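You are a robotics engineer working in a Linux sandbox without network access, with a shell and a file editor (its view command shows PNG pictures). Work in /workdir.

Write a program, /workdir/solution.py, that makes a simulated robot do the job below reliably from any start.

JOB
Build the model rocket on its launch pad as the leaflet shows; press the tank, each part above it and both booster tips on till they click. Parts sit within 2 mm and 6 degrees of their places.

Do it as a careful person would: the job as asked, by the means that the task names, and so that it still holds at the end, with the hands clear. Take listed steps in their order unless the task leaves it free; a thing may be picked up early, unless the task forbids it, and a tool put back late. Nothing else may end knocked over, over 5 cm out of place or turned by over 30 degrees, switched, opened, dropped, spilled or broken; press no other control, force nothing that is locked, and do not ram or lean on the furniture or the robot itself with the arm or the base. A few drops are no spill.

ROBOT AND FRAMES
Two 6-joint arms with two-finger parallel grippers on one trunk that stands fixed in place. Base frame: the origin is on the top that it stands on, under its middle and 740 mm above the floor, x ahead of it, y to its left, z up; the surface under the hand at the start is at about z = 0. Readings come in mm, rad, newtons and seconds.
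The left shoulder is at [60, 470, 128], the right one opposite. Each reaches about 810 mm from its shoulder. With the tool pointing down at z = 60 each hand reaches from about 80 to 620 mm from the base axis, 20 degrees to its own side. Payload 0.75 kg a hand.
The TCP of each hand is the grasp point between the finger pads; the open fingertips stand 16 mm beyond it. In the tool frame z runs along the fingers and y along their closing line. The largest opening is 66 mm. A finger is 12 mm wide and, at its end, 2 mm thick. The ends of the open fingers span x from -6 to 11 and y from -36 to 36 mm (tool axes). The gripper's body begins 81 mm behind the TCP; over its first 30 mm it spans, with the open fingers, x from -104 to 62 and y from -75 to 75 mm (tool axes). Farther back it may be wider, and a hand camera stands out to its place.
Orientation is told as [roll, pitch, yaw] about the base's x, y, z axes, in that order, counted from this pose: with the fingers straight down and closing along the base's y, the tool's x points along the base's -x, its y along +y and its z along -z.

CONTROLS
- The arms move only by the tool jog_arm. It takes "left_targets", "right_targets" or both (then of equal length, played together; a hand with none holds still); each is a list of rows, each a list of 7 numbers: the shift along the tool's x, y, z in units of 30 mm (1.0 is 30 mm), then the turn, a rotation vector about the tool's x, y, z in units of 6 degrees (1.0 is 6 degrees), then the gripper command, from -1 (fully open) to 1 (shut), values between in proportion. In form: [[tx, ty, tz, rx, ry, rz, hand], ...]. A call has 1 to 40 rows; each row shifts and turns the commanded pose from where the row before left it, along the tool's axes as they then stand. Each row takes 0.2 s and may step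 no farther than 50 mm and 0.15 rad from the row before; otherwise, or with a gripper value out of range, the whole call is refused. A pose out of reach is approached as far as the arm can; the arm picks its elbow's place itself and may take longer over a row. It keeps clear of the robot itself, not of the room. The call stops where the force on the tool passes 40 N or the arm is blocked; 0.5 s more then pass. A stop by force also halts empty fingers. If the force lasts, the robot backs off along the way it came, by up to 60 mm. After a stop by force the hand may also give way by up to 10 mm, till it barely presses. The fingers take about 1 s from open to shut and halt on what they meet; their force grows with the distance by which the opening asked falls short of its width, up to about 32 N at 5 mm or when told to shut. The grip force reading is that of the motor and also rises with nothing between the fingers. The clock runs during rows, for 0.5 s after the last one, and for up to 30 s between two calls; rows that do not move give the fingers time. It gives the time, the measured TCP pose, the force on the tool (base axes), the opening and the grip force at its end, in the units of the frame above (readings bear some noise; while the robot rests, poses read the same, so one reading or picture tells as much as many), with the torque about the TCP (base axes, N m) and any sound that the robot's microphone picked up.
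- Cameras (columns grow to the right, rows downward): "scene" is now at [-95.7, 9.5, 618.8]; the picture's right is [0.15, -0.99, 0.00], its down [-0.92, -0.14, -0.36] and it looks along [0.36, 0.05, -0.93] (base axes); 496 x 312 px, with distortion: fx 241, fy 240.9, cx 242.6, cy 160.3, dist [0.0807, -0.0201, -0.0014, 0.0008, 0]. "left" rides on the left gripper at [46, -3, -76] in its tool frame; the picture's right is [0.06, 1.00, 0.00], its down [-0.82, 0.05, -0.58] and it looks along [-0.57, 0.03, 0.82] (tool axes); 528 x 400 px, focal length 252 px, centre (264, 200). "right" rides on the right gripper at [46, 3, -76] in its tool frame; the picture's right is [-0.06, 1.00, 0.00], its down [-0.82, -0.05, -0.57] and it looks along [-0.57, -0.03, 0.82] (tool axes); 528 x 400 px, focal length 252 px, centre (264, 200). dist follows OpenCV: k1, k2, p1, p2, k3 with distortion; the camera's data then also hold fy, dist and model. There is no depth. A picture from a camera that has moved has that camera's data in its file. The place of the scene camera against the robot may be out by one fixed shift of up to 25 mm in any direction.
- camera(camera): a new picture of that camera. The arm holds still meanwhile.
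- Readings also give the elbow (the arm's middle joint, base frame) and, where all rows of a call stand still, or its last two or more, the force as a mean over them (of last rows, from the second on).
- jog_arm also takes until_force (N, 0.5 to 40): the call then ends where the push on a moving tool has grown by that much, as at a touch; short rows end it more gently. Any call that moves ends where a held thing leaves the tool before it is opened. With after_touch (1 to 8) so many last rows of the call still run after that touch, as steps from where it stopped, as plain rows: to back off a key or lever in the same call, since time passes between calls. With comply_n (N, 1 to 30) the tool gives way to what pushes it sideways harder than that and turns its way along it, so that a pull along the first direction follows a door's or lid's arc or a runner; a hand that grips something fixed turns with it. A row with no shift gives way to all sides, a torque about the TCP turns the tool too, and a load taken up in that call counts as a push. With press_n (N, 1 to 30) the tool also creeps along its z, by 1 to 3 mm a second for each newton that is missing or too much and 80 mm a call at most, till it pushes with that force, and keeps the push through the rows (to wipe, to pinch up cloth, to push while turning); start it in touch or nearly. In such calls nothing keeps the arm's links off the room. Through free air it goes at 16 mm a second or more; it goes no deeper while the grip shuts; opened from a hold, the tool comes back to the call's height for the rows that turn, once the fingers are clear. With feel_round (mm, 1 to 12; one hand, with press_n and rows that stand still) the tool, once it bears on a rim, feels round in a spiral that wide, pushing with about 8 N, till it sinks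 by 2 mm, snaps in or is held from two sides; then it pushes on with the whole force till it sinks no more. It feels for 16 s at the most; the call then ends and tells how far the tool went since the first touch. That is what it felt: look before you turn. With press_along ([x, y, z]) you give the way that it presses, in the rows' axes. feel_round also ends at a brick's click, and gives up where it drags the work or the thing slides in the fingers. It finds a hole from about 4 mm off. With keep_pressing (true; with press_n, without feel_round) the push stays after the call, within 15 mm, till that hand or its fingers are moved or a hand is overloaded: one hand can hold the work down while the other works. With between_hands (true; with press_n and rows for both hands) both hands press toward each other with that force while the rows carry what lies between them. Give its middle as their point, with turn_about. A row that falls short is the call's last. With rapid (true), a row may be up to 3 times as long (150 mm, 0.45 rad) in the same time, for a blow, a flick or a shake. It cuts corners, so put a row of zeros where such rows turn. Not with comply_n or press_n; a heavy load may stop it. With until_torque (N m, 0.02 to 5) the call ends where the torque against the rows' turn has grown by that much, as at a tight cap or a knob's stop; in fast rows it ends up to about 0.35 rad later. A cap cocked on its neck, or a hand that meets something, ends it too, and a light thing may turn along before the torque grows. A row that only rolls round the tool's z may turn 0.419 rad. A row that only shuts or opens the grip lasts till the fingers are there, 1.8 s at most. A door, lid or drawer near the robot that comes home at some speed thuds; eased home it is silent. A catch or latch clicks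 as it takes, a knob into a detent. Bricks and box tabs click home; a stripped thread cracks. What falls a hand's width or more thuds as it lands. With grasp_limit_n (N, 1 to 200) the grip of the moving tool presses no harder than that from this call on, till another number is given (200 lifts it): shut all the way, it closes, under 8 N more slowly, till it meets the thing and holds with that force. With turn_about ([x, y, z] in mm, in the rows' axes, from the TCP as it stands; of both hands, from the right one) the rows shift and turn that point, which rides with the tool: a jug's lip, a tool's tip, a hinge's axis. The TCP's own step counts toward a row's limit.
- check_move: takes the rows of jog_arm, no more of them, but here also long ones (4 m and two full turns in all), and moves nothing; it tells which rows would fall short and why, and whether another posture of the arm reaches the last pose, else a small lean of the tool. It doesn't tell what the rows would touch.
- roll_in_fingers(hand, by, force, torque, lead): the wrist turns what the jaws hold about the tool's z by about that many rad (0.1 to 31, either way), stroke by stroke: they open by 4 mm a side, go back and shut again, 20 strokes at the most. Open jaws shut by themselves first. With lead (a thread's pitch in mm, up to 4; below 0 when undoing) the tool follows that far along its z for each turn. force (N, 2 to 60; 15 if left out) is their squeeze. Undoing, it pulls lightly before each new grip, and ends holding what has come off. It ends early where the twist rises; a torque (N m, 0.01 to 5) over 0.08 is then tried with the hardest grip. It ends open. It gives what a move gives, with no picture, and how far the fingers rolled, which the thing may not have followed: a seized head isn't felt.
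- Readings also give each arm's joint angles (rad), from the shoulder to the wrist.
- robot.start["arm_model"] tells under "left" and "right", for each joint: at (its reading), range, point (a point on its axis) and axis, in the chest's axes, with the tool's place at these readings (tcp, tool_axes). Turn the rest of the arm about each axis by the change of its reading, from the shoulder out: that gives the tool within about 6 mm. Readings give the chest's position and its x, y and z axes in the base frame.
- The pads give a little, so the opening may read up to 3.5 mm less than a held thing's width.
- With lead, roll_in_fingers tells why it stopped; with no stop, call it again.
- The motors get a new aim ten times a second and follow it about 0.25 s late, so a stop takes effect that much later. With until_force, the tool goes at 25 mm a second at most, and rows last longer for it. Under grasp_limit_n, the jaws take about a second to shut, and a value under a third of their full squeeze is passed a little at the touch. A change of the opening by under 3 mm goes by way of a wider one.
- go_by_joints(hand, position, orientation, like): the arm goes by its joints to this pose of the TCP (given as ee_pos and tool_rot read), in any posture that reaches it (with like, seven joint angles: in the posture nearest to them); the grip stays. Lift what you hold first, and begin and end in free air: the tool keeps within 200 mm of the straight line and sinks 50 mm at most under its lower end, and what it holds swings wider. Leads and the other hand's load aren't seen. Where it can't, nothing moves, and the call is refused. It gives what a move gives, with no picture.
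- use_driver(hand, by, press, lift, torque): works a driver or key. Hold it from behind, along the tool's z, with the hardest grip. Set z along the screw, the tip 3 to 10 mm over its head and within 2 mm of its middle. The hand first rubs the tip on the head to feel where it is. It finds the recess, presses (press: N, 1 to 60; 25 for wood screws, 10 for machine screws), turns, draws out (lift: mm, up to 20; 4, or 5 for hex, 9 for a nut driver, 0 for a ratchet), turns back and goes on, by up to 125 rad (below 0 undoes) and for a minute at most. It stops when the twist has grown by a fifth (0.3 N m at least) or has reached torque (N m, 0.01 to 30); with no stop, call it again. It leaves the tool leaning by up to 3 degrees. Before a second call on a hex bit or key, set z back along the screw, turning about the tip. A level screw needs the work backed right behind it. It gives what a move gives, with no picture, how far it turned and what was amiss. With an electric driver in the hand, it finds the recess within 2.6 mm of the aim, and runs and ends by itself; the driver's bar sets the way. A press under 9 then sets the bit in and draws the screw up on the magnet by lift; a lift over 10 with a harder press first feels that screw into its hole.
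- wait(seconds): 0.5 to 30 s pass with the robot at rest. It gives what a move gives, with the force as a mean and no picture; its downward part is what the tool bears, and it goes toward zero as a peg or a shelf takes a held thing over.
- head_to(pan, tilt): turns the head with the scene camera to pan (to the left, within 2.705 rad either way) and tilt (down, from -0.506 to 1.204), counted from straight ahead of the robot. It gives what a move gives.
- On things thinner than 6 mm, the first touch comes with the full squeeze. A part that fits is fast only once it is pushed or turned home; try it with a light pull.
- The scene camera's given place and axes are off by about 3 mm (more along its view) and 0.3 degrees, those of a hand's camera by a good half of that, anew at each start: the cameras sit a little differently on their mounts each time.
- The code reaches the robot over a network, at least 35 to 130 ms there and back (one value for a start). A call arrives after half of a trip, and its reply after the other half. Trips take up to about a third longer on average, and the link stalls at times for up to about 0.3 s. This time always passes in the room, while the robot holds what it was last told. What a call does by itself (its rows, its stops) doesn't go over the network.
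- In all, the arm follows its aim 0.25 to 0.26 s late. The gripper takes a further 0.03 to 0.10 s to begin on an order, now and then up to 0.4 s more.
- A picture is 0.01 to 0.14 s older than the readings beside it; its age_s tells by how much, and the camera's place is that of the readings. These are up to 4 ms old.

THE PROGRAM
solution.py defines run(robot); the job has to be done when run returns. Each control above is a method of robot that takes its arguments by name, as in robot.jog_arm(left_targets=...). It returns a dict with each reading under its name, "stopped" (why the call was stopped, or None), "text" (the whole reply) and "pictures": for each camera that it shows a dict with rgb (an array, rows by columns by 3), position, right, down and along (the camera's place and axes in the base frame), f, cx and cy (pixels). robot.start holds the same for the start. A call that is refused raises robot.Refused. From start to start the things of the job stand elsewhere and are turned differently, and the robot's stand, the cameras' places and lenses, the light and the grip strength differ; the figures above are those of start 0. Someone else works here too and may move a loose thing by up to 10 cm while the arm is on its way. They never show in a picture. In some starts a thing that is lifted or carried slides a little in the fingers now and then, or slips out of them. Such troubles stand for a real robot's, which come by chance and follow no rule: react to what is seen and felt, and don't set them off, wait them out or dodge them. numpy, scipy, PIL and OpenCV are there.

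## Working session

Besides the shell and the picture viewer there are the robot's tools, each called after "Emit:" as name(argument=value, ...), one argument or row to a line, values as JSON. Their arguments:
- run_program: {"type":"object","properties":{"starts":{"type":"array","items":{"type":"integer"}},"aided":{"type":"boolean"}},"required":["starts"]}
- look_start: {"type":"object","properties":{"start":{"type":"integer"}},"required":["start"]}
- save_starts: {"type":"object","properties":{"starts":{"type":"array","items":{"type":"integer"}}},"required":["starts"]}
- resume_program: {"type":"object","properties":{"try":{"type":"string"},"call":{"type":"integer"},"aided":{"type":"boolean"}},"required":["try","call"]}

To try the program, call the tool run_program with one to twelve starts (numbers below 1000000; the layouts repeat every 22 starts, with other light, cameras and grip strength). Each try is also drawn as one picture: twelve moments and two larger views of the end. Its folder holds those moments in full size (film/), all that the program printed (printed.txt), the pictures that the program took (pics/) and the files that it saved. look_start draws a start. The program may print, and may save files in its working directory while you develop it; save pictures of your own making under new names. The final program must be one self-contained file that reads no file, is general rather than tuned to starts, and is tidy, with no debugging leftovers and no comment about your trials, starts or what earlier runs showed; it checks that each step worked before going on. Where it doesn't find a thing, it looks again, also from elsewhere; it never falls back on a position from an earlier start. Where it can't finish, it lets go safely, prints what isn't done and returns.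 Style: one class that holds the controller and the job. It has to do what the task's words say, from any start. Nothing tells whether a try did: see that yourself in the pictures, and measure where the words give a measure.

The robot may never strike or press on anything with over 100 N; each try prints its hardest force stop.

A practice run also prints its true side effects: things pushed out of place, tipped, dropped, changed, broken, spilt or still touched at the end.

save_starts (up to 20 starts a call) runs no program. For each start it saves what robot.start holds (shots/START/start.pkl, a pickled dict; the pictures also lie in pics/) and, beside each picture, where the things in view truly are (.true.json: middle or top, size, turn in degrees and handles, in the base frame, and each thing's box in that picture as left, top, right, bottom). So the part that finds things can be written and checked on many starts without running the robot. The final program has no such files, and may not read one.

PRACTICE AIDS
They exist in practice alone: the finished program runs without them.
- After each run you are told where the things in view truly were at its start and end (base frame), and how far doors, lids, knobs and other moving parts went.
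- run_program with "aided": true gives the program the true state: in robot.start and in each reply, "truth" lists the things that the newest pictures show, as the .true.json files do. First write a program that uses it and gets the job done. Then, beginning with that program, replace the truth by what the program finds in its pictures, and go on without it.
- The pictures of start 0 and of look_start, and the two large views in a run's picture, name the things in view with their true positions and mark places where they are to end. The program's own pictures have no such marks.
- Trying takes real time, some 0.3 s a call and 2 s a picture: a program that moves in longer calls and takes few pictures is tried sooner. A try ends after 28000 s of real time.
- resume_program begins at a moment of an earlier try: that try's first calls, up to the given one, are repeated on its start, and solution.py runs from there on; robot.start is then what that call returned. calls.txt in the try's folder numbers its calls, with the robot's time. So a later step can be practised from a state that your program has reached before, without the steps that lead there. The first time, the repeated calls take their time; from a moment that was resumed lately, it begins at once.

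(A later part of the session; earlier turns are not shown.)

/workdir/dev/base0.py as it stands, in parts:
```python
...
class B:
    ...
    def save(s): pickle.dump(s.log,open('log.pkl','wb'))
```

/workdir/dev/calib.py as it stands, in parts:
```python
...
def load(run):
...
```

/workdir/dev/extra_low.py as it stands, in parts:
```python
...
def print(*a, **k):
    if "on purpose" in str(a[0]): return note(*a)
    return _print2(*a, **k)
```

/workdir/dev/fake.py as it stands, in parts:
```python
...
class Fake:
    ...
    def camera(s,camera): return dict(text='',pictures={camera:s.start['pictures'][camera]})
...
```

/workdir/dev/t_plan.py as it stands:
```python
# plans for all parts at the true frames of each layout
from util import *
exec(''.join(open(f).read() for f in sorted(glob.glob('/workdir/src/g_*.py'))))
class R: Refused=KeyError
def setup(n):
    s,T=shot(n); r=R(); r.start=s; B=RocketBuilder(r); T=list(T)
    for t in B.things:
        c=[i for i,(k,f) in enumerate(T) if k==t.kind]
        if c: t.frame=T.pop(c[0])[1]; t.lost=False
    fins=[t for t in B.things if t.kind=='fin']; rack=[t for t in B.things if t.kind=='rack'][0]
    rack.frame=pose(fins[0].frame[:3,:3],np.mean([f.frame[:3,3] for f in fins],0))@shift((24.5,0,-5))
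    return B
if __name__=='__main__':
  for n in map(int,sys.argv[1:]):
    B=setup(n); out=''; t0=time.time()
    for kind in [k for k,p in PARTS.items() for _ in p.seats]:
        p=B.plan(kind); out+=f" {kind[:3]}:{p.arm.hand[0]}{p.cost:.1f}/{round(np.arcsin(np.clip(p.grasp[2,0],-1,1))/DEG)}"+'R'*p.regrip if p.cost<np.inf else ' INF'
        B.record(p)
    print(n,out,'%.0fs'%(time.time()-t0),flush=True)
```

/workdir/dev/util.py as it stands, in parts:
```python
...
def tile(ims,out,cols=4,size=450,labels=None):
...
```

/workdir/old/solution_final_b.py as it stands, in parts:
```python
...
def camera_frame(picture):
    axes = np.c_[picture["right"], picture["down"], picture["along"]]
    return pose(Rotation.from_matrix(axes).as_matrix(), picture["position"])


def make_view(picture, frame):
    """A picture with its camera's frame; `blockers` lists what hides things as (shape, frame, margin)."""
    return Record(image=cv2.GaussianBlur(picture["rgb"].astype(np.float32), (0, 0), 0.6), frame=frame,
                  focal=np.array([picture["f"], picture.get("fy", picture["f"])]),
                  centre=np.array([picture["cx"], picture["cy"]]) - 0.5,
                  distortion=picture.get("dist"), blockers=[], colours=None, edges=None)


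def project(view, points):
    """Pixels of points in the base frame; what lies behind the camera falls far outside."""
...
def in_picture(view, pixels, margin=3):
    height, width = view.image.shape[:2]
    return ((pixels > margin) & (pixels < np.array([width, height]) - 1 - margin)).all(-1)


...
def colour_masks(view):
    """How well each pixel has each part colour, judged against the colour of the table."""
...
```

Emit:
resume_program(
  try="038_start15413",
  call=35,
)

```text
start 15413: the program crashed; ended at 51 s after 1 calls; force stops 0; side effects: rk tail on the floor; picture: runs/039_start15413/film.png
truly, at the start (base frame, mm): launch pad middle [234.0, 47.0, 18.0], turned -36.0 degrees; tail section middle [-2.0, -147.0, 36.0], turned 16.0 degrees; fin middle [69.0, 279.0, 32.0], turned -32.0 degrees; fin middle [45.0, 240.0, 32.0], turned -32.0 degrees; fin middle [21.0, 201.0, 32.0], turned -32.0 degrees; fin middle [-3.0, 162.0, 32.0], turned -32.0 degrees; booster middle [168.0, 245.0, 48.0], turned -162.0 degrees; booster middle [264.0, 230.0, 48.0], turned -149.0 degrees; fuel tank middle [178.0, -229.0, 34.0], turned 125.0 degrees; booster tip middle [236.0, -135.0, 15.0], turned 6.0 degrees; booster tip middle [315.0, 219.0, 15.0], turned 175.0 degrees; stage adapter middle [292.0, -270.0, 16.0], turned -44.0 degrees; upper stage middle [124.0, -131.0, 25.0], turned 12.0 degrees; nose cone middle [83.0, -206.0, 24.0], turned 133.0 degrees; leaflet middle [485.0, 25.0, 133.0], turned -90.0 degrees; booster stand middle [244.0, 345.0, 18.0], turned -90.0 degrees
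truly, at the end (base frame, mm): launch pad middle [234.0, 47.0, 18.0], turned -36.0 degrees; tail section middle [-597.0, -107.0, -700.0], turned 138.0 degrees; fin middle [69.0, 279.0, 32.0], turned -32.0 degrees; fin middle [45.0, 240.0, 32.0], turned -32.0 degrees; fin middle [21.0, 201.0, 32.0], turned -32.0 degrees; fin middle [-3.0, 162.0, 32.0], turned -32.0 degrees; booster middle [168.0, 245.0, 48.0], turned -162.0 degrees; booster middle [264.0, 230.0, 48.0], turned -149.0 degrees; fuel tank middle [178.0, -229.0, 34.0], turned 125.0 degrees; booster tip middle [236.0, -135.0, 15.0], turned 6.0 degrees; booster tip middle [315.0, 219.0, 15.0], turned 175.0 degrees; stage adapter middle [292.0, -270.0, 16.0], turned -44.0 degrees; upper stage middle [124.0, -131.0, 25.0], turned 12.0 degrees; booster stand middle [244.0, 345.0, 18.0], turned -90.0 degrees; fin rack middle [32.0, 221.0, 8.0], turned -122.0 degrees
stopped in row 8 (right hand): the held thing left the tool; the commanded pose is now the measured one
time: 51.0
left_ee_pos: [287.9, 470.7, 240.6]
left_tool_rot: [-0.002, -0.002, -0.002]
left_wrist_force: [1.2, 0.0, 0.4]
left_ft_torque: [0.01, 0.02, 0.03]
left_grip_width: 66.0
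left_gripper_force: 0.0
left_joint angles: [-0.003, -0.433, 0.0, 1.953, 0.002, 1.62, -0.003]
left_elbow: [-14.6, 471.7, 423.8]
right_ee_pos: [33.2, -105.6, 165.2]
right_tool_rot: [-0.054, -0.146, 1.729]
right_wrist_force: [-1.7, 8.5, 1.4]
right_ft_torque: [-0.08, -0.07, -0.11]
right_grip_width: 0.1
right_gripper_force: 25.5
right_joint angles: [1.669, -0.054, 0.0, 1.854, -0.049, 1.192, -0.044]
right_elbow: [58.8, -426.0, 429.8]
right joints allow a turn about the tool's z of: [2.967, -2.967]
chest position: [0.0, 0.0, 127.9]
chest axes: [[1.0, 0.0, 0.0], [0.0, 1.0, 0.0], [0.0, 0.0, 1.0]]
head pan, tilt: [0.002, 1.201]
heard: thud
stopped in row 8 (right hand): the held thing left the tool; the commanded pose is no
Traceback (most recent call last):
  File "solution.py", line 4, in run
    r = robot.camera(camera="scene"); print(r["time"], r["text"].partition("heard:")[2][:80])
                                            ~^^^^^^^^
KeyError: 'time'
```

```bash
cd /workdir; cat > solution.py <<'E'
def run(robot):
    print(robot.start["stopped"]); print("\n".join(l for l in robot.start["text"].split("\n") if l.startswith("right")))
    robot.camera(camera="right"); robot.camera(camera="scene")
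E
```

```text
(no output)
```

Emit:
resume_program(
  try="038_start15413",
  call=33,
)

```text
start 15413: the program ran to its end; ended at 49 s after 2 calls; force stops 0; side effects: rk tail is still touched; picture: runs/040_start15413/film.png
truly, at the start (base frame, mm): launch pad middle [234.0, 47.0, 18.0], turned -36.0 degrees; tail section middle [-2.0, -147.0, 36.0], turned 16.0 degrees; fin middle [69.0, 279.0, 32.0], turned -32.0 degrees; fin middle [45.0, 240.0, 32.0], turned -32.0 degrees; fin middle [21.0, 201.0, 32.0], turned -32.0 degrees; fin middle [-3.0, 162.0, 32.0], turned -32.0 degrees; booster middle [168.0, 245.0, 48.0], turned -162.0 degrees; booster middle [264.0, 230.0, 48.0], turned -149.0 degrees; fuel tank middle [178.0, -229.0, 34.0], turned 125.0 degrees; booster tip middle [236.0, -135.0, 15.0], turned 6.0 degrees; booster tip middle [315.0, 219.0, 15.0], turned 175.0 degrees; stage adapter middle [292.0, -270.0, 16.0], turned -44.0 degrees; upper stage middle [124.0, -131.0, 25.0], turned 12.0 degrees; nose cone middle [83.0, -206.0, 24.0], turned 133.0 degrees; leaflet middle [485.0, 25.0, 133.0], turned -90.0 degrees; booster stand middle [244.0, 345.0, 18.0], turned -90.0 degrees
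truly, at the end (base frame, mm): launch pad middle [234.0, 47.0, 18.0], turned -36.0 degrees; tail section middle [0.0, -149.0, 60.0], turned 15.0 degrees; fin middle [69.0, 279.0, 32.0], turned -32.0 degrees; fin middle [45.0, 240.0, 32.0], turned -32.0 degrees; fin middle [21.0, 201.0, 32.0], turned -32.0 degrees; fin middle [-3.0, 162.0, 32.0], turned -32.0 degrees; booster middle [168.0, 245.0, 48.0], turned -162.0 degrees; booster middle [264.0, 230.0, 48.0], turned -149.0 degrees; fuel tank middle [178.0, -229.0, 34.0], turned 125.0 degrees; booster tip middle [236.0, -135.0, 15.0], turned 6.0 degrees; booster tip middle [315.0, 219.0, 15.0], turned 175.0 degrees; stage adapter middle [292.0, -270.0, 16.0], turned -44.0 degrees; upper stage middle [124.0, -131.0, 25.0], turned 12.0 degrees; booster stand middle [244.0, 345.0, 18.0], turned -90.0 degrees; fin rack middle [32.0, 221.0, 8.0], turned -122.0 degrees
None
right_ee_pos: [4.0, -145.7, 71.3]
right_tool_rot: [-0.042, -0.157, 1.881]
right_wrist_force: [-1.6, 4.1, -1.6]
right_ft_torque: [-0.12, -0.04, -0.05]
right_grip_width: 50.9
right_gripper_force: 32.6
right_joint angles: [1.754, -0.049, 0.0, 2.192, -0.03, 0.84, -0.106]
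right_elbow: [54.8, -425.0, 429.8]
```

Emit:
resume_program(
  try="038_start15413",
  call=190,
)

```text
start 15413: the program ran to its end; ended at 288 s after 2 calls; force stops 1, the hardest at 54 N; side effects: rk tail on the floor; picture: runs/041_start15413/film.png
truly, at the start (base frame, mm): launch pad middle [234.0, 47.0, 18.0], turned -36.0 degrees; tail section middle [-2.0, -147.0, 36.0], turned 16.0 degrees; fin middle [69.0, 279.0, 32.0], turned -32.0 degrees; fin middle [45.0, 240.0, 32.0], turned -32.0 degrees; fin middle [21.0, 201.0, 32.0], turned -32.0 degrees; fin middle [-3.0, 162.0, 32.0], turned -32.0 degrees; booster middle [168.0, 245.0, 48.0], turned -162.0 degrees; booster middle [264.0, 230.0, 48.0], turned -149.0 degrees; fuel tank middle [178.0, -229.0, 34.0], turned 125.0 degrees; booster tip middle [236.0, -135.0, 15.0], turned 6.0 degrees; booster tip middle [315.0, 219.0, 15.0], turned 175.0 degrees; stage adapter middle [292.0, -270.0, 16.0], turned -44.0 degrees; upper stage middle [124.0, -131.0, 25.0], turned 12.0 degrees; nose cone middle [83.0, -206.0, 24.0], turned 133.0 degrees; leaflet middle [485.0, 25.0, 133.0], turned -90.0 degrees; booster stand middle [244.0, 345.0, 18.0], turned -90.0 degrees
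truly, at the end (base frame, mm): launch pad middle [234.0, 47.0, 18.0], turned -36.0 degrees; fin middle [69.0, 279.0, 32.0], turned -32.0 degrees; fin middle [45.0, 240.0, 32.0], turned -32.0 degrees; fin middle [21.0, 201.0, 32.0], turned -32.0 degrees; fin middle [-3.0, 162.0, 32.0], turned -32.0 degrees; booster middle [168.0, 245.0, 48.0], turned -162.0 degrees; booster middle [264.0, 230.0, 48.0], turned -149.0 degrees; fuel tank middle [178.0, -229.0, 34.0], turned 125.0 degrees; booster tip middle [236.0, -135.0, 15.0], turned 6.0 degrees; booster tip middle [315.0, 219.0, 15.0], turned 175.0 degrees; stage adapter middle [292.0, -270.0, 16.0], turned -44.0 degrees; upper stage middle [124.0, -131.0, 25.0], turned 12.0 degrees; nose cone middle [83.0, -206.0, 24.0], turned 133.0 degrees; booster stand middle [244.0, 345.0, 18.0], turned -90.0 degrees; leaflet middle [485.0, 25.0, 133.0], turned -90.0 degrees; fin rack middle [32.0, 221.0, 8.0], turned -122.0 degrees
stopped in row 26 (right hand): the force on the tool passed its limit at 54 N (the readings are from after the stop); the commanded pose is now the measured one
right_ee_pos: [569.9, -314.1, 197.3]
right_tool_rot: [0.159, -0.366, -1.794]
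right_wrist_force: [-14.4, -7.1, -6.4]
right_ft_torque: [0.12, -0.07, -0.04]
right_grip_width: 65.8
right_gripper_force: 0.1
right_joint angles: [0.438, 0.834, 0.0, 0.412, -0.419, 1.963, 2.054]
right_elbow: [299.8, -358.0, 284.8]
right joints allow a turn about the tool's z of: [0.873, -5.061]
```

```bash
cd /workdir; cp old/solution_final_b.py solution.py; ls runs/040*/pics runs/041*/pics | grep png | tail -30 | tr '\n' ' '; python - <<'E'
from PIL import Image
import glob
def last(r,c): return sorted(glob.glob(f'runs/{r}_start15413/pics/*_{c}.png'))[-1]
ims=[Image.open(last(r,c)) for r in ('040','041') for c in ('right','scene')]
W=Image.new('RGB',(1500,1100))
for i,im in enumerate(ims): W.paste(im.resize((int(im.width*1.4),int(im.height*1.4)),Image.LANCZOS),((i%2)*750,(i//2)*550))
W.save('/tmp/a.png')
E
grep -n -i -B1 -A4 "leaflet" src/b_shapes.py
```

```text
042_right.png 043_scene.png 226_right.png 227_scene.png 200-
201:def leaflet_shape():
202-    """The origin lies under the middle of the front edge, and x runs to the back."""
203-    shape = new_shape()
204-    add_block(shape, [(x, y, z) for x, z in ((0, 0), (96.5, 265), (193, 0)) for y in (210, -210)], "white")
205-    return finished(shape)
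--
207-
208:def leaflet_foot_shape():
209:    """The leaflet's lowest strip with the table round it, by which it is found."""
210-    shape = new_shape()
211-    add_block(shape, [(x, y, z) for x in (-25, 18) for y in (245, -245) for z in (-1, 0)], "table")
212-    add_block(shape, [(x, y, z) for x, z in ((0, 0), (18, 0), (9, 25)) for y in (210, -210)], "pale")
213-    return finished(shape)
--
243-    "stand": stand_shape(),
244:    "leaflet": leaflet_shape(),
245-}
246:LEAFLET_FOOT = leaflet_foot_shape()
247-RACK_PLACES = [shift((-24.5, y, 5)) for y in (-69, -23, 23, 69)]
248-
249-
```

View /tmp/a.png

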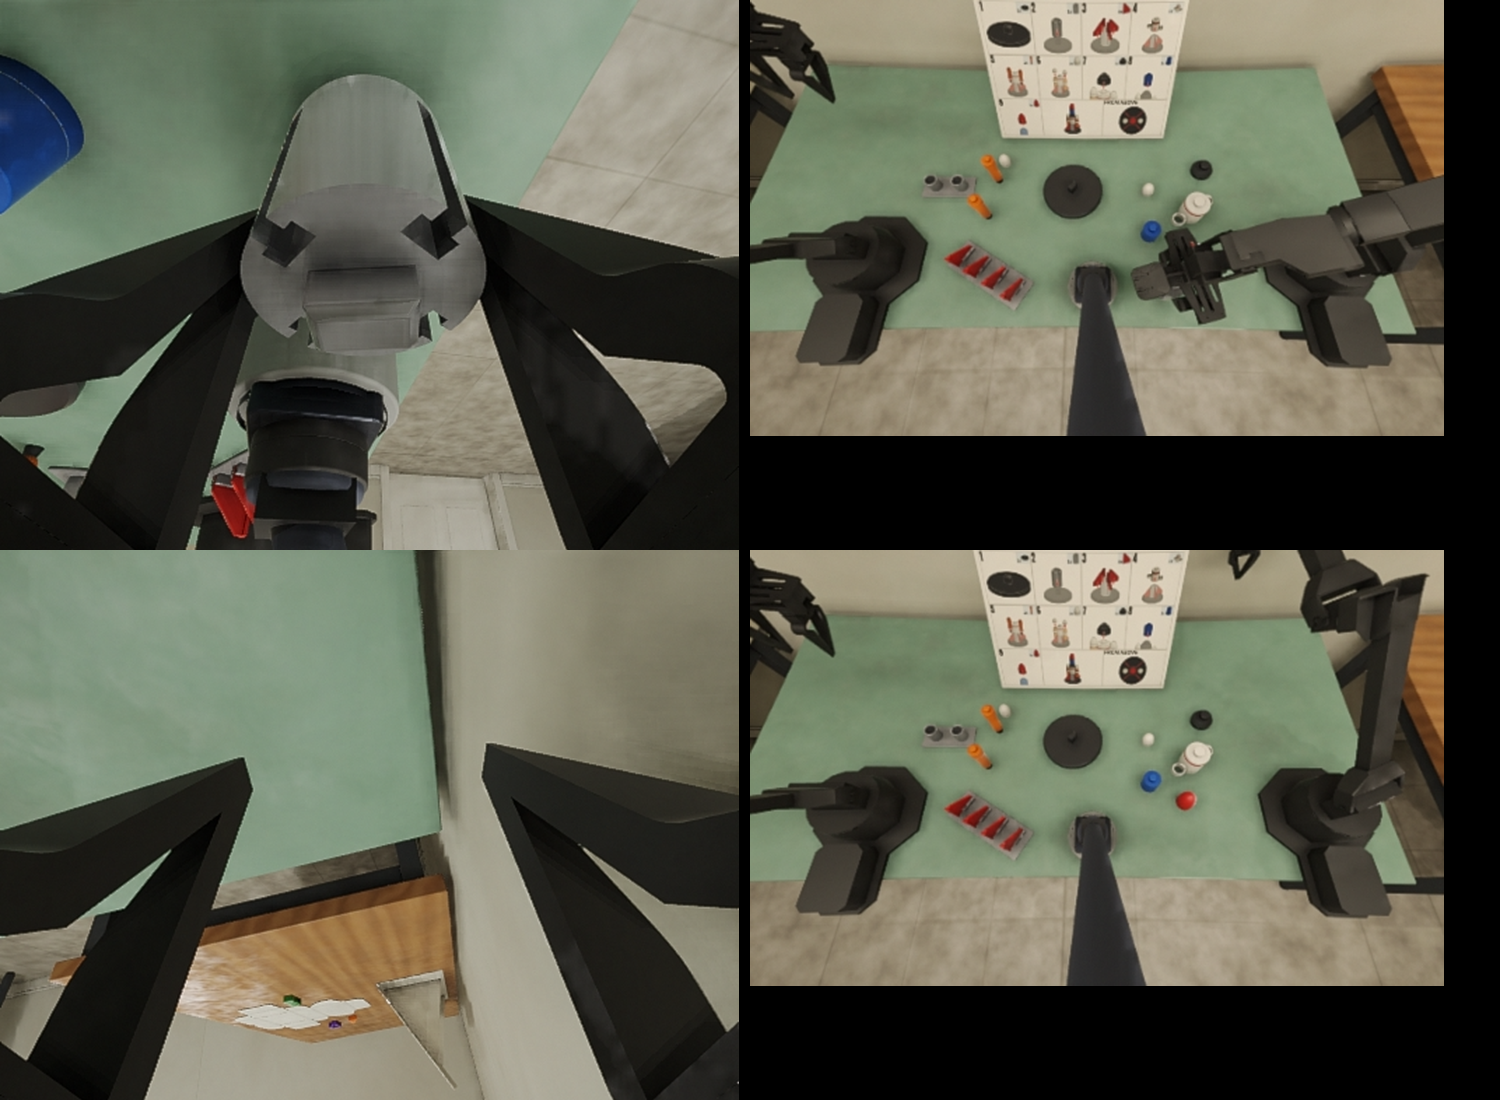

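```bash
cd /workdir; cat src/d_colour.py; sed -n 1,70p src/c_vision.py; grep -n "def is_good" -A22 src/*.py | head -50; cat dev/util.py | head -50
```

```text
def ramp(values, low, high):
    return np.clip((values - low) / (high - low), 0, 1)


def colour_masks(view):
    """How well each pixel has each part colour, judged against the colour of the table."""
    if view.colours is None:
        logs = np.log(view.image + 3)
        green = logs[..., 1] - np.maximum(logs[..., 0], logs[..., 2]) - (view.image[..., 1] < 45)
        logs = logs - np.median(logs[green > np.percentile(green, 96) - 0.08], 0)
        light, redness, blueness = logs.mean(2), logs[..., 0] - logs[..., 1], logs[..., 2] - logs[..., 1]
        dull = ramp(np.hypot(redness - 0.16, blueness - 0.12), 0.4, 0.25)
        pale = dull * ramp(0.8 * redness + 0.6 * blueness, 0.06, 0.13) * ramp(light, -0.7, -0.45)
        view.colours = {
            "table": ramp(np.hypot(redness, blueness), 0.13, 0.07) * ramp(light, -0.8, -0.5),
            "pale": pale,
            "white": pale * ramp(light, -0.1, 0.25),
            "grey": pale * ramp(light, 0.5, 0.3),
            "black": dull * ramp(light, -0.45, -0.65),
            "red": ramp(redness, 0.4, 0.7) * ramp(blueness, -0.5, -0.25),
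            "orange": ramp(redness, 0.25, 0.45) * ramp(blueness, -0.2, -0.5),
            "blue": ramp(blueness - redness, 0.3, 0.8),
        }
    return view.colours


def fill_outline(image, pixels, value):
    outline = cv2.convexHull(np.round(pixels.clip(-2000, 2000) * 16).astype(np.int32))
    cv2.fillConvexPoly(image, outline, value, shift=4)


def covered_by(view, things):
    """Which pixels lie within the outlines of these things."""
    covered = np.zeros(view.image.shape[:2], np.uint8)
    for thing in things:
        for _, corners in thing.shape.patches:
            pixels = project(view, apply(thing.frame, corners))
            if in_picture(view, pixels, -300).all():
                fill_outline(covered, pixels, 1)
    return covered > 0


def without(view, things, weights=1.0):
    """The colour masks, weighted, with the outlines of these things wiped out."""
    keep = (~covered_by(view, things) * weights).astype(np.float32)
    return {colour: mask * keep for colour, mask in colour_masks(view).items()}


def changes(view, earlier):
    """Which pixels differ between two pictures from the same place."""
    ratios = np.log((view.image + 20) / (earlier.image + 20))
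    return np.abs(ratios - np.median(ratios, (0, 1))).max(2) > 0.1


def colour_share(view, shape, frame):
    """How well the colours inside the shape's outline agree with it; glare may turn black grey."""
    masks, shares, akin = colour_masks(view), [], {"white": "pale", "grey": "pale", "black": "grey"}
    for colour, corners in shape.patches:
        points = apply(frame, 0.65 * corners + 0.35 * corners.mean(0))
        columns, rows = project(view, points[unblocked(view, points)]).round().astype(int).T
        allowed = {each for each, _ in shape.patches} | {akin.get(colour, colour)}
        shares += list(np.sum([masks[each][rows, columns] for each in allowed], 0).clip(0, 1))
    return np.mean(shares) if len(shares) > 9 else 1.0


def is_good(view, shape, fit, score):
    return fit.score > score and fit.matched > 18 and colour_share(view, shape, fit.frame) > 0.5


def colour_templates(shape, frame, eye, level, half, cell):
    """Per colour, the weights for the shape as the eye sees it against the plane z = level."""
    labels = np.zeros((2 * half + 1, 2 * half + 1), np.uint8)
    patches = [(colour, apply(frame, corners)) for colour, corners in shape.patches]
    colours = sorted({colour for colour, _ in patches})
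    for colour, corners in sorted(patches, key=lambda patch: patch[1][:, 2].max()):
        cast = eye + (corners - eye) * (eye[2] - level) / np.maximum(eye[2] - corners[:, 2:], 20)
        fill_outline(labels, (cast - apply(frame, shape.middle))[:, :2] / cell + half, colours.index(colour) + 1)
    inside = (labels > 0).astype(np.uint8)
    ring = (cv2.dilate(inside, np.ones((7, 7))) - cv2.dilate(inside, np.ones((3, 3)))).astype(np.float32)
    templates = [(colour, (labels == index + 1) / max(inside.sum(), 1)) for index, colour in enumerate(colours)]
    if "table" in colours:
        return templates
    main = shape.patches[-1][0]
    return templates + [("pale" if main in ("white", "grey") else main, -ring / max(ring.sum(), 1))]


def colour_search(view, masks, shape, rests, area):
    """Places where the shape, in one of its rests, matches the colours: (score, frame), best first.

    All rests have the same height; `area` is (x from, x to, y from, y to) for the shape's middle.
    """
    eye, level = view.frame[:3, 3], apply(rests[0], shape.middle)[2]
    cell = max(1.5, shape.radius / 30, (eye[2] - level) / 300)
    half = int(1.3 * shape.radius / cell) + 5
    tile = int(max((eye[2] - level) / 7, shape.radius) / cell)
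    xs = area[0] + cell * np.arange(-half, (area[1] - area[0]) / cell + half + tile)
    ys = area[2] + cell * np.arange(-half, (area[3] - area[2]) / cell + half + tile)
    pixels = project(view, np.stack(np.meshgrid(xs, ys, [level]), -1)[:, :, 0]).astype(np.float32)
    flat = {colour: cv2.remap(mask, pixels, None, cv2.INTER_LINEAR) for colour, mask in masks.items()}
    blob = flat[shape.patches[-1][0]]
    blob = cv2.GaussianBlur(blob, (0, 0), half / 5) - cv2.GaussianBlur(blob, (0, 0), half / 2)
    tiles = sorted((-blob[row:row + tile, column:column + tile].max(), row, column)
                   for row in range(half, len(ys) - half - tile, tile)
                   for column in range(half, len(xs) - half - tile, tile))

    def match(row, column, rest):
        window = np.s_[row - half:row + tile + half, column - half:column + tile + half]
        frame = shift((xs[column + tile // 2], ys[row + tile // 2], level) - apply(rest, shape.middle)) @ rest
        scores = sum(cv2.matchTemplate(flat[colour][window], weights.astype(np.float32), cv2.TM_CCORR)
                     for colour, weights in colour_templates(shape, frame, eye, level, half, cell))
        _, score, _, best = cv2.minMaxLoc(scores)
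        return score, shift([*(np.array(best) - tile // 2) * cell, 0]) @ frame

    tiles = [place[1:] for place in tiles[:max(10, 40 // len(rests))]]
    if len(rests) > 3:
        tiles = sorted(tiles, key=lambda place: -max(match(*place, rest)[0] for rest in rests[::3]))[:4]
    return sorted((match(*place, rest) for place in tiles for rest in rests), key=lambda found: -found[0])


# ------------------------------------------------------------------------------------ vision

def camera_frame(picture):
    axes = np.c_[picture["right"], picture["down"], picture["along"]]
    return pose(Rotation.from_matrix(axes).as_matrix(), picture["position"])


def make_view(picture, frame):
    """A picture with its camera's frame; `blockers` lists what hides things as (shape, frame, margin)."""
    return Record(image=cv2.GaussianBlur(picture["rgb"].astype(np.float32), (0, 0), 0.6), frame=frame,
                  focal=np.array([picture["f"], picture.get("fy", picture["f"])]),
                  centre=np.array([picture["cx"], picture["cy"]]) - 0.5,
                  distortion=picture.get("dist"), blockers=[], colours=None, edges=None)


def project(view, points):
    """Pixels of points in the base frame; what lies behind the camera falls far outside."""
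    local = (points - view.frame[:3, 3]) @ view.frame[:3, :3]
    flat = np.where(local[..., 2:] > 10, local[..., :2] / np.maximum(local[..., 2:], 10), 9.0)
    if view.distortion is not None:
        k1, k2, p1, p2, k3 = view.distortion
        x, y = flat[..., :1], flat[..., 1:]
        square = np.minimum(x * x + y * y, 3.0)
        flat = (flat * (1 + square * (k1 + square * (k2 + square * k3)) + 2 * (p1 * y + p2 * x))
                + square * np.array([p2, p1]))
    return flat * view.focal + view.centre


def in_picture(view, pixels, margin=3):
    height, width = view.image.shape[:2]
    return ((pixels > margin) & (pixels < np.array([width, height]) - 1 - margin)).all(-1)


def hidden_by(shape, points, eye, margin=-0.25):
    """Which of the points the shape, grown by a margin, hides from the eye (all in its frame)."""
    rays = eye - points
    hidden = np.zeros(len(points), bool)
    if len(shape.cones):
        cx, cy, r0, z0, r1, z1, bore = shape.cones.T[:, None, :]
        x, y, z = points[:, :1] - cx, points[:, 1:2] - cy, points[:, 2:]
        dx, dy, dz = rays[:, :1], rays[:, 1:2], rays[:, 2:] + 1e-9
        ends = (z0 - max(margin, -0.05) - z) / dz, (z1 + max(margin, -0.05) - z) / dz
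        first, last = np.maximum(np.minimum(*ends), 0), np.minimum(np.maximum(*ends), 1)

        def radius(t):
            return np.hypot(x + t * dx, y + t * dy)

        run, slope = dx * dx + dy * dy + 1e-9, (r1 - r0) / (z1 - z0)
        nearest, gain = -(x * dx + y * dy) / run, slope * dz
        deepest = nearest + gain * radius(nearest) / np.sqrt(run * np.maximum(run - gain ** 2, 1e-9))
        deepest = np.clip(deepest, first, last)
        inside = radius(deepest) < r0 + slope * (z + deepest * dz - z0) + margin
        off_bore = np.maximum(radius(first), radius(last)) > bore - margin * (bore > 0)
        hidden |= ((last > first) & inside & off_bore).any(1)
    for hull in shape.hulls:
        approach = rays @ hull[:, :3].T + 1e-12
        t = (margin - points @ hull[:, :3].T - hull[:, 3]) / approach
        hidden |= np.where(approach < 0, t, 0).max(1).clip(0) < np.where(approach > 0, t, 1).min(1).clip(None, 1)
    return hidden


def unblocked(view, points):
    """Which of the points (base frame) lie in the picture with no blocker in front of them."""
    free = in_picture(view, project(view, points))
    for shape, frame, margin in view.blockers:
        back = inverse(frame)
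        free[free] = ~hidden_by(shape, apply(back, points[free]), apply(back, view.frame[:3, 3]), margin)
    return free


src/d_colour.py:66:def is_good(view, shape, fit, score):
src/d_colour.py-67-    return fit.score > score and fit.matched > 18 and colour_share(view, shape, fit.frame) > 0.5
src/d_colour.py-68-
src/d_colour.py-69-
src/d_colour.py-70-def colour_templates(shape, frame, eye, level, half, cell):
src/d_colour.py-71-    """Per colour, the weights for the shape as the eye sees it against the plane z = level."""
src/d_colour.py-72-    labels = np.zeros((2 * half + 1, 2 * half + 1), np.uint8)
src/d_colour.py-73-    patches = [(colour, apply(frame, corners)) for colour, corners in shape.patches]
src/d_colour.py-74-    colours = sorted({colour for colour, _ in patches})
src/d_colour.py-75-    for colour, corners in sorted(patches, key=lambda patch: patch[1][:, 2].max()):
src/d_colour.py-76-        cast = eye + (corners - eye) * (eye[2] - level) / np.maximum(eye[2] - corners[:, 2:], 20)
src/d_colour.py-77-        fill_outline(labels, (cast - apply(frame, shape.middle))[:, :2] / cell + half, colours.index(colour) + 1)
src/d_colour.py-78-    inside = (labels > 0).astype(np.uint8)
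src/d_colour.py-79-    ring = (cv2.dilate(inside, np.ones((7, 7))) - cv2.dilate(inside, np.ones((3, 3)))).astype(np.float32)
src/d_colour.py-80-    templates = [(colour, (labels == index + 1) / max(inside.sum(), 1)) for index, colour in enumerate(colours)]
src/d_colour.py-81-    if "table" in colours:
src/d_colour.py-82-        return templates
src/d_colour.py-83-    main = shape.patches[-1][0]
src/d_colour.py-84-    return templates + [("pale" if main in ("white", "grey") else main, -ring / max(ring.sum(), 1))]
src/d_colour.py-85-
src/d_colour.py-86-
src/d_colour.py-87-def colour_search(view, masks, shape, rests, area):
src/d_colour.py-88-    """Places where the shape, in one of its rests, matches the colours: (score, frame), best first.
import sys,pickle,json,glob,time
exec(''.join(open(f).read() for f in sorted(glob.glob('/workdir/src/[a-f]_*.py'))))
np.set_printoptions(suppress=True,linewidth=200,precision=2)
KIND={'launch pad':'pad','tail section':'tail','fin':'fin','fuel tank':'tank','booster':'booster','booster tip':'tip','stage adapter':'adapter','upper stage':'upper stage','nose cone':'nose','fin rack':'rack','booster stand':'stand','leaflet':'leaflet'}
def true_frame(t):
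    T=upright(*t['centre'][:2],t['foot_top_z'][0],t['yaw']*DEG); k=KIND[t['name']]
    return T@shift((-25,0,0)) if k=='fin' else T@upright(yaw=90*DEG)@shift((-96.5,0,0)) if k=='leaflet' else T@upright(yaw=90*DEG) if k=='rack' else T
def shot(n):
    s=pickle.load(open(f'/workdir/shots/{n}/start.pkl','rb')); out={}
    for f in sorted(glob.glob(f'/workdir/shots/{n}/pics/*.true.json')):
        for t in json.load(open(f))['things']: out[(t['name'],tuple(t['centre']))]=t
    return s,[(KIND[t['name']],true_frame(t)) for t in out.values()]
def draw(v,items,z=4,pad=15,box=None,flip=True):
    U=[project(v,apply(T,visible_edges(v,s,T)[0])) for s,T in items]; A=np.vstack(U)
    if box is None: box=(*np.maximum(A.min(0)-pad,0).astype(int),*(A.max(0)+pad).astype(int)) if len(A) else (0,0,528,400)
    im=cv2.resize(v.image[box[1]:box[3],box[0]:box[2],::-1].clip(0,255).astype(np.uint8),None,fx=z,fy=z,interpolation=cv2.INTER_CUBIC)
    for k,us in enumerate(U):
        for u in us: cv2.circle(im,tuple(np.round(((u-box[:2]+.5)*z-.5)*8).astype(int)),7,[(255,0,255),(255,255,0),(0,255,255)][k%3],-1,cv2.LINE_AA,3)
    return np.ascontiguousarray(im[::-1,::-1]) if flip else im
def tile(ims,out,cols=4,size=450,labels=None):
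    t=[]; H=max(int(size*i.shape[0]/max(i.shape[:2]))+1 for i in ims)
    for k,im in enumerate(ims):
        f=size/max(im.shape[:2]); im=cv2.resize(im,None,fx=f,fy=f,interpolation=cv2.INTER_AREA)[:H,:size]
        b=np.zeros((H,size,3),np.uint8); b[:im.shape[0],:im.shape[1]]=im
        if labels: cv2.putText(b,str(labels[k]),(3,16),0,0.5,(0,0,0),3,cv2.LINE_AA); cv2.putText(b,str(labels[k]),(3,16),0,0.5,(0,255,255),1,cv2.LINE_AA)
        t.append(b)
    while len(t)%cols: t.append(0*t[0])
    cv2.imwrite(out,np.vstack([np.hstack(t[j:j+cols]) for j in range(0,len(t),cols)]))
```

```bash
cd /workdir; cmp solution.py old/solution_final_b.py && echo same; cat > dev/t_edge.py <<'E'
from util import *
import os
seen={}
for r in sorted(glob.glob('/workdir/runs/03[2-8]_*')):
    n=int(r.split('start')[1]); f=sorted(glob.glob(r+'/pics/*_scene.png'))
    if len(f)<2: continue
    p=json.load(open(f[1][:-4]+'.json')); p['rgb']=cv2.imread(f[1])[...,::-1]
    try: view=make_view(p,camera_frame(p))
    except Exception as e: print(p.keys()); raise
    m=colour_masks(view); table=cv2.erode((m['table']>0.5).astype(np.uint8),np.ones((5,5)))
    grid=np.mgrid[-300:1000:5,-900:900:5,0:1].reshape(3,-1).T.astype(float)
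    px=project(view,grid); ok=in_picture(view,px); c,rw=px[ok].round().astype(int).T
    on=grid[ok][table[rw,c]>0]
    seen.setdefault(n%22,[]).append((n,on[:,0].min(),on[:,0].max(),on[:,1].min(),on[:,1].max(),grid[ok][:,0].max()))
for k in sorted(seen): print(k,*[tuple(int(v) for v in s[1:]) for s in seen[k][:5]])
E
cd dev; python t_edge.py
```

```text
same
0 (-70, 630, -710, 700, 700) (-75, 620, -735, 660, 740)
1 (-55, 645, -675, 720, 895) (-65, 625, -670, 720, 805) (-65, 625, -665, 715, 735) (-70, 625, -695, 705, 705) (-60, 630, -685, 720, 825)
2 (-80, 610, -720, 670, 745) (-55, 640, -725, 670, 750) (-55, 640, -730, 660, 790) (-80, 630, -735, 675, 725)
3 (-70, 635, -740, 665, 990) (-80, 615, -730, 675, 810) (-80, 615, -715, 690, 750) (-90, 600, -715, 680, 905)
4 (-140, 555, -680, 720, 940) (-135, 555, -675, 720, 905) (-140, 565, -675, 730, 845)
5 (-70, 620, -735, 650, 915) (-75, 630, -715, 700, 995) (-75, 625, -715, 310, 995) (-75, 630, -715, 700, 995) (-75, 630, -715, 700, 995)
6 (-125, 565, -780, 610, 905) (-115, 585, -750, 650, 960)
7 (-75, 615, -710, 685, 915) (-80, 620, -715, 695, 740)
8 (-60, 630, -715, 675, 875) (-90, 615, -735, 680, 855) (-60, 640, -720, 685, 800) (-80, 615, -745, 660, 865)
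9 (-75, 620, -735, 660, 705) (-50, 650, -735, 675, 790) (-60, 635, -710, 680, 690) (-80, 620, -740, 670, 800)
10 (-65, 630, -720, 670, 785) (-55, 635, -725, 670, 760) (-80, 600, -715, 665, 720)
11 (-60, 635, -690, 710, 730) (-80, 610, -660, 725, 980) (-70, 635, -700, 710, 915) (-80, 615, -690, 710, 715)
12 (-75, 625, -730, 670, 825) (-70, 625, -745, 655, 730)
13 (-90, 610, -620, 775, 830) (-70, 625, -640, 765, 945) (-80, 610, -625, 760, 900)
14 (-65, 630, -620, 730, 705) (-55, 635, -615, 740, 705) (-65, 635, -635, 765, 965)
15 (-65, 625, -600, 795, 995) (-75, 620, -630, 765, 960) (-65, 635, -610, 770, 760)
16 (-65, 640, -730, 685, 970) (-70, 630, -715, 705, 865)
17 (-65, 620, -805, 580, 960) (-75, 615, -805, 590, 795) (-80, 620, -805, 595, 990)
18 (-70, 625, -705, 700, 780) (-70, 620, -735, 655, 725)
19 (-60, 650, -730, 685, 780) (-75, 615, -705, 685, 945)
20 (-75, 625, -740, 670, 710) (-85, 615, -740, 670, 765) (-65, 630, -715, 690, 760)
21 (-60, 635, -735, 660, 920) (-55, 640, -730, 670, 750) (-90, 605, -730, 675, 785) (-55, 640, -730, 665, 750)
```

```bash
cd /workdir/dev; python - <<'E'
from util import *
names='059_right 103_left 130_left 153_left 173_right 182_left 192_right 233_right 259_left 290_left 309_right 336_left 342_left 347_left 356_left'.split()
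tile([cv2.imread(f'/workdir/runs/038_start15413/pics/{n}.png') for n in names],'/tmp/a.png',cols=4,size=390,labels=names)
E
cat t_replay.py; cat extra_drop.py; cat fake.py | head -60
```

```text
# t_replay.py RUN call... : repeats the locate of those calls with the present code, the thing taken as tumbled
from t_plan import *
import types, __main__
run=sys.argv[1]; log=pickle.load(open(f'/workdir/runs/{run}/log.pkl','rb'))
states=sorted(int(f.split('_')[-1][:-4]) for f in glob.glob(f'/workdir/runs/{run}/state_*.pkl'))
for n in map(int,sys.argv[2:]):
    B=RocketBuilder.__new__(RocketBuilder); B.__dict__.update(pickle.load(open(f'/workdir/runs/{run}/state_{max(s for s in states if s<n)}.pkl','rb'))); B.readings={}
    for e in log:
        if e[0]=='call' and e[1]<=n: B.readings.update(e[4])
    rec=[e[3] for e in log if e[0]=='fit' and e[1]==n][0]; arm=[a for a in B.arms if a.hand==rec['hand']][0]; arm.joints=rec['joints']; arm.errors=rec['errors']
    pic=dict(B.readings['pictures'][arm.hand]); pic['rgb']=cv2.imdecode(pic['rgb'],1)
    t=min((t for t in B.things if t.kind==rec['kind']),key=lambda t:length(t.frame[:2,3]-rec['frame'][:2,3])+500*(t.holder is not None))
    B.place_roughly(t,upright(*apply(rec['frame'],t.shape.middle)[:2])@shift(-t.shape.middle*(1,1,0)),10,0.5); t.tumbled=True; t0=time.time()
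    sc=[]; import t_plan; bf=t_plan.best_fit
    def spy(v,s,e,c):
        f=bf(v,s,e,c); sc.append(f"{np.arccos(e[2,2])/DEG:.0f}{'f'*int(abs(e[2,1])>.7)}:{f.score:.2f}@{apply(f.frame,s.middle)[:2].round()}"); return f
    t_plan.best_fit=spy; ok=B.locate(arm,make_view(pic,B.tool(arm)@arm.camera),t,130); t_plan.best_fit=bf
    print(n,ok,middle_of(t).round(),'up',t.frame[2,:3].round(2),'%.0fs'%(time.time()-t0),*sc)

# ---- dev: drop every part once
_approach = _Dev.approach; _dropped = {}
def _drop(s, plan):
    arm, thing = plan.arm, plan.thing; n = len(s.mounted)
    if n in _dropped or n in (2, 4) or is_fallen(thing.frame): return _approach(s, plan)
    _dropped[n] = 1; rng = np.random.default_rng(n + int(abs(s.rocket.frame[0, 3]) * 1000))
    spots = [p for p in FREE_SPOTS if 130 < p[0, 3] < 350 and length(p[:2, 3] - arm.shoulder[:2]) < 520]
    spot = max(spots, key=lambda p: min(min(shape_distance(e.shape, e.frame, np.array([[*p[:2, 3], 10, 40.]])) for e in s.others(thing)), 50) + 15 * rng.random())
    T = s.tool(arm).copy(); T[:3, 3] = (*spot[:2, 3], 130); s.travel(arm, T)
    a = rng.random() * 6.28; T = nudge(T, np.r_[0, 0, -15, 0.55 * np.cos(a), 0.55 * np.sin(a), 0]); s.glide(arm, T)
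    note(" DROP", thing.kind, T[:3, 3].round()); s.set_opening(arm, 66); s.lift(arm, 30); s.set_opening(arm, 0)
    raise RuntimeError("dropped on purpose")
_Dev.approach = _drop
# offline dry run: ideal robot, returns the start's pictures
import sys,pickle,os
os.makedirs('/tmp/fake',exist_ok=True); os.chdir('/tmp/fake')
exec(open('/workdir/solution.py').read())
class Fake:
    Refused=ValueError
    def __init__(s,n):
        s.start=pickle.load(open(f'/workdir/shots/{n}/start.pkl','rb')); s.T={h:read_frame(s.start,h) for h in('left','right')}; s.o={k:v for k,v in s.start.items() if k!='pictures'}
        s.o['text']='heard: snap'
    def rd(s):
        for h,T in s.T.items(): s.o[h+'_ee_pos']=T[:3,3].tolist(); s.o[h+'_tool_rot']=Rotation.from_matrix(T[:3,:3]@TOOL_DOWN).as_euler('xyz').tolist()
        return dict(s.o)
    def jog_arm(s,**k):
        for h in s.T:
            for r in k.get(h+'_targets',[]):
                s.T[h]=s.T[h]@pose(rot(np.array(r[3:6])*6*DEG),np.array(r[:3])*30); s.o['time']+=.2
                s.o[h+'_grip_width']=(1-r[6])*33 if r[6]<.99 else CUR[0].part.width-1
        return s.rd()
    def go_by_joints(s,hand,position,orientation,like=None): s.T[hand]=pose(Rotation.from_euler('xyz',orientation).as_matrix()@TOOL_DOWN,position); return s.rd()
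    def check_move(s,**k): return dict(text='every row is in reach')
    def head_to(s,**k): return s.rd()
    def camera(s,camera): return dict(text='',pictures={camera:s.start['pictures'][camera]})
CUR=[None]
if __name__=='__main__':
    def loc(s,arm,view,thing,*a,**k):
        if thing.part: CUR[0]=thing
        return True
    _Dev.locate=loc; _Dev.check_grip=lambda *a,**k:True; _Dev.refit=lambda *a,**k:None
    motor_aim=lambda arm,joints,direction: joints
    run(Fake(int(sys.argv[1])))
```

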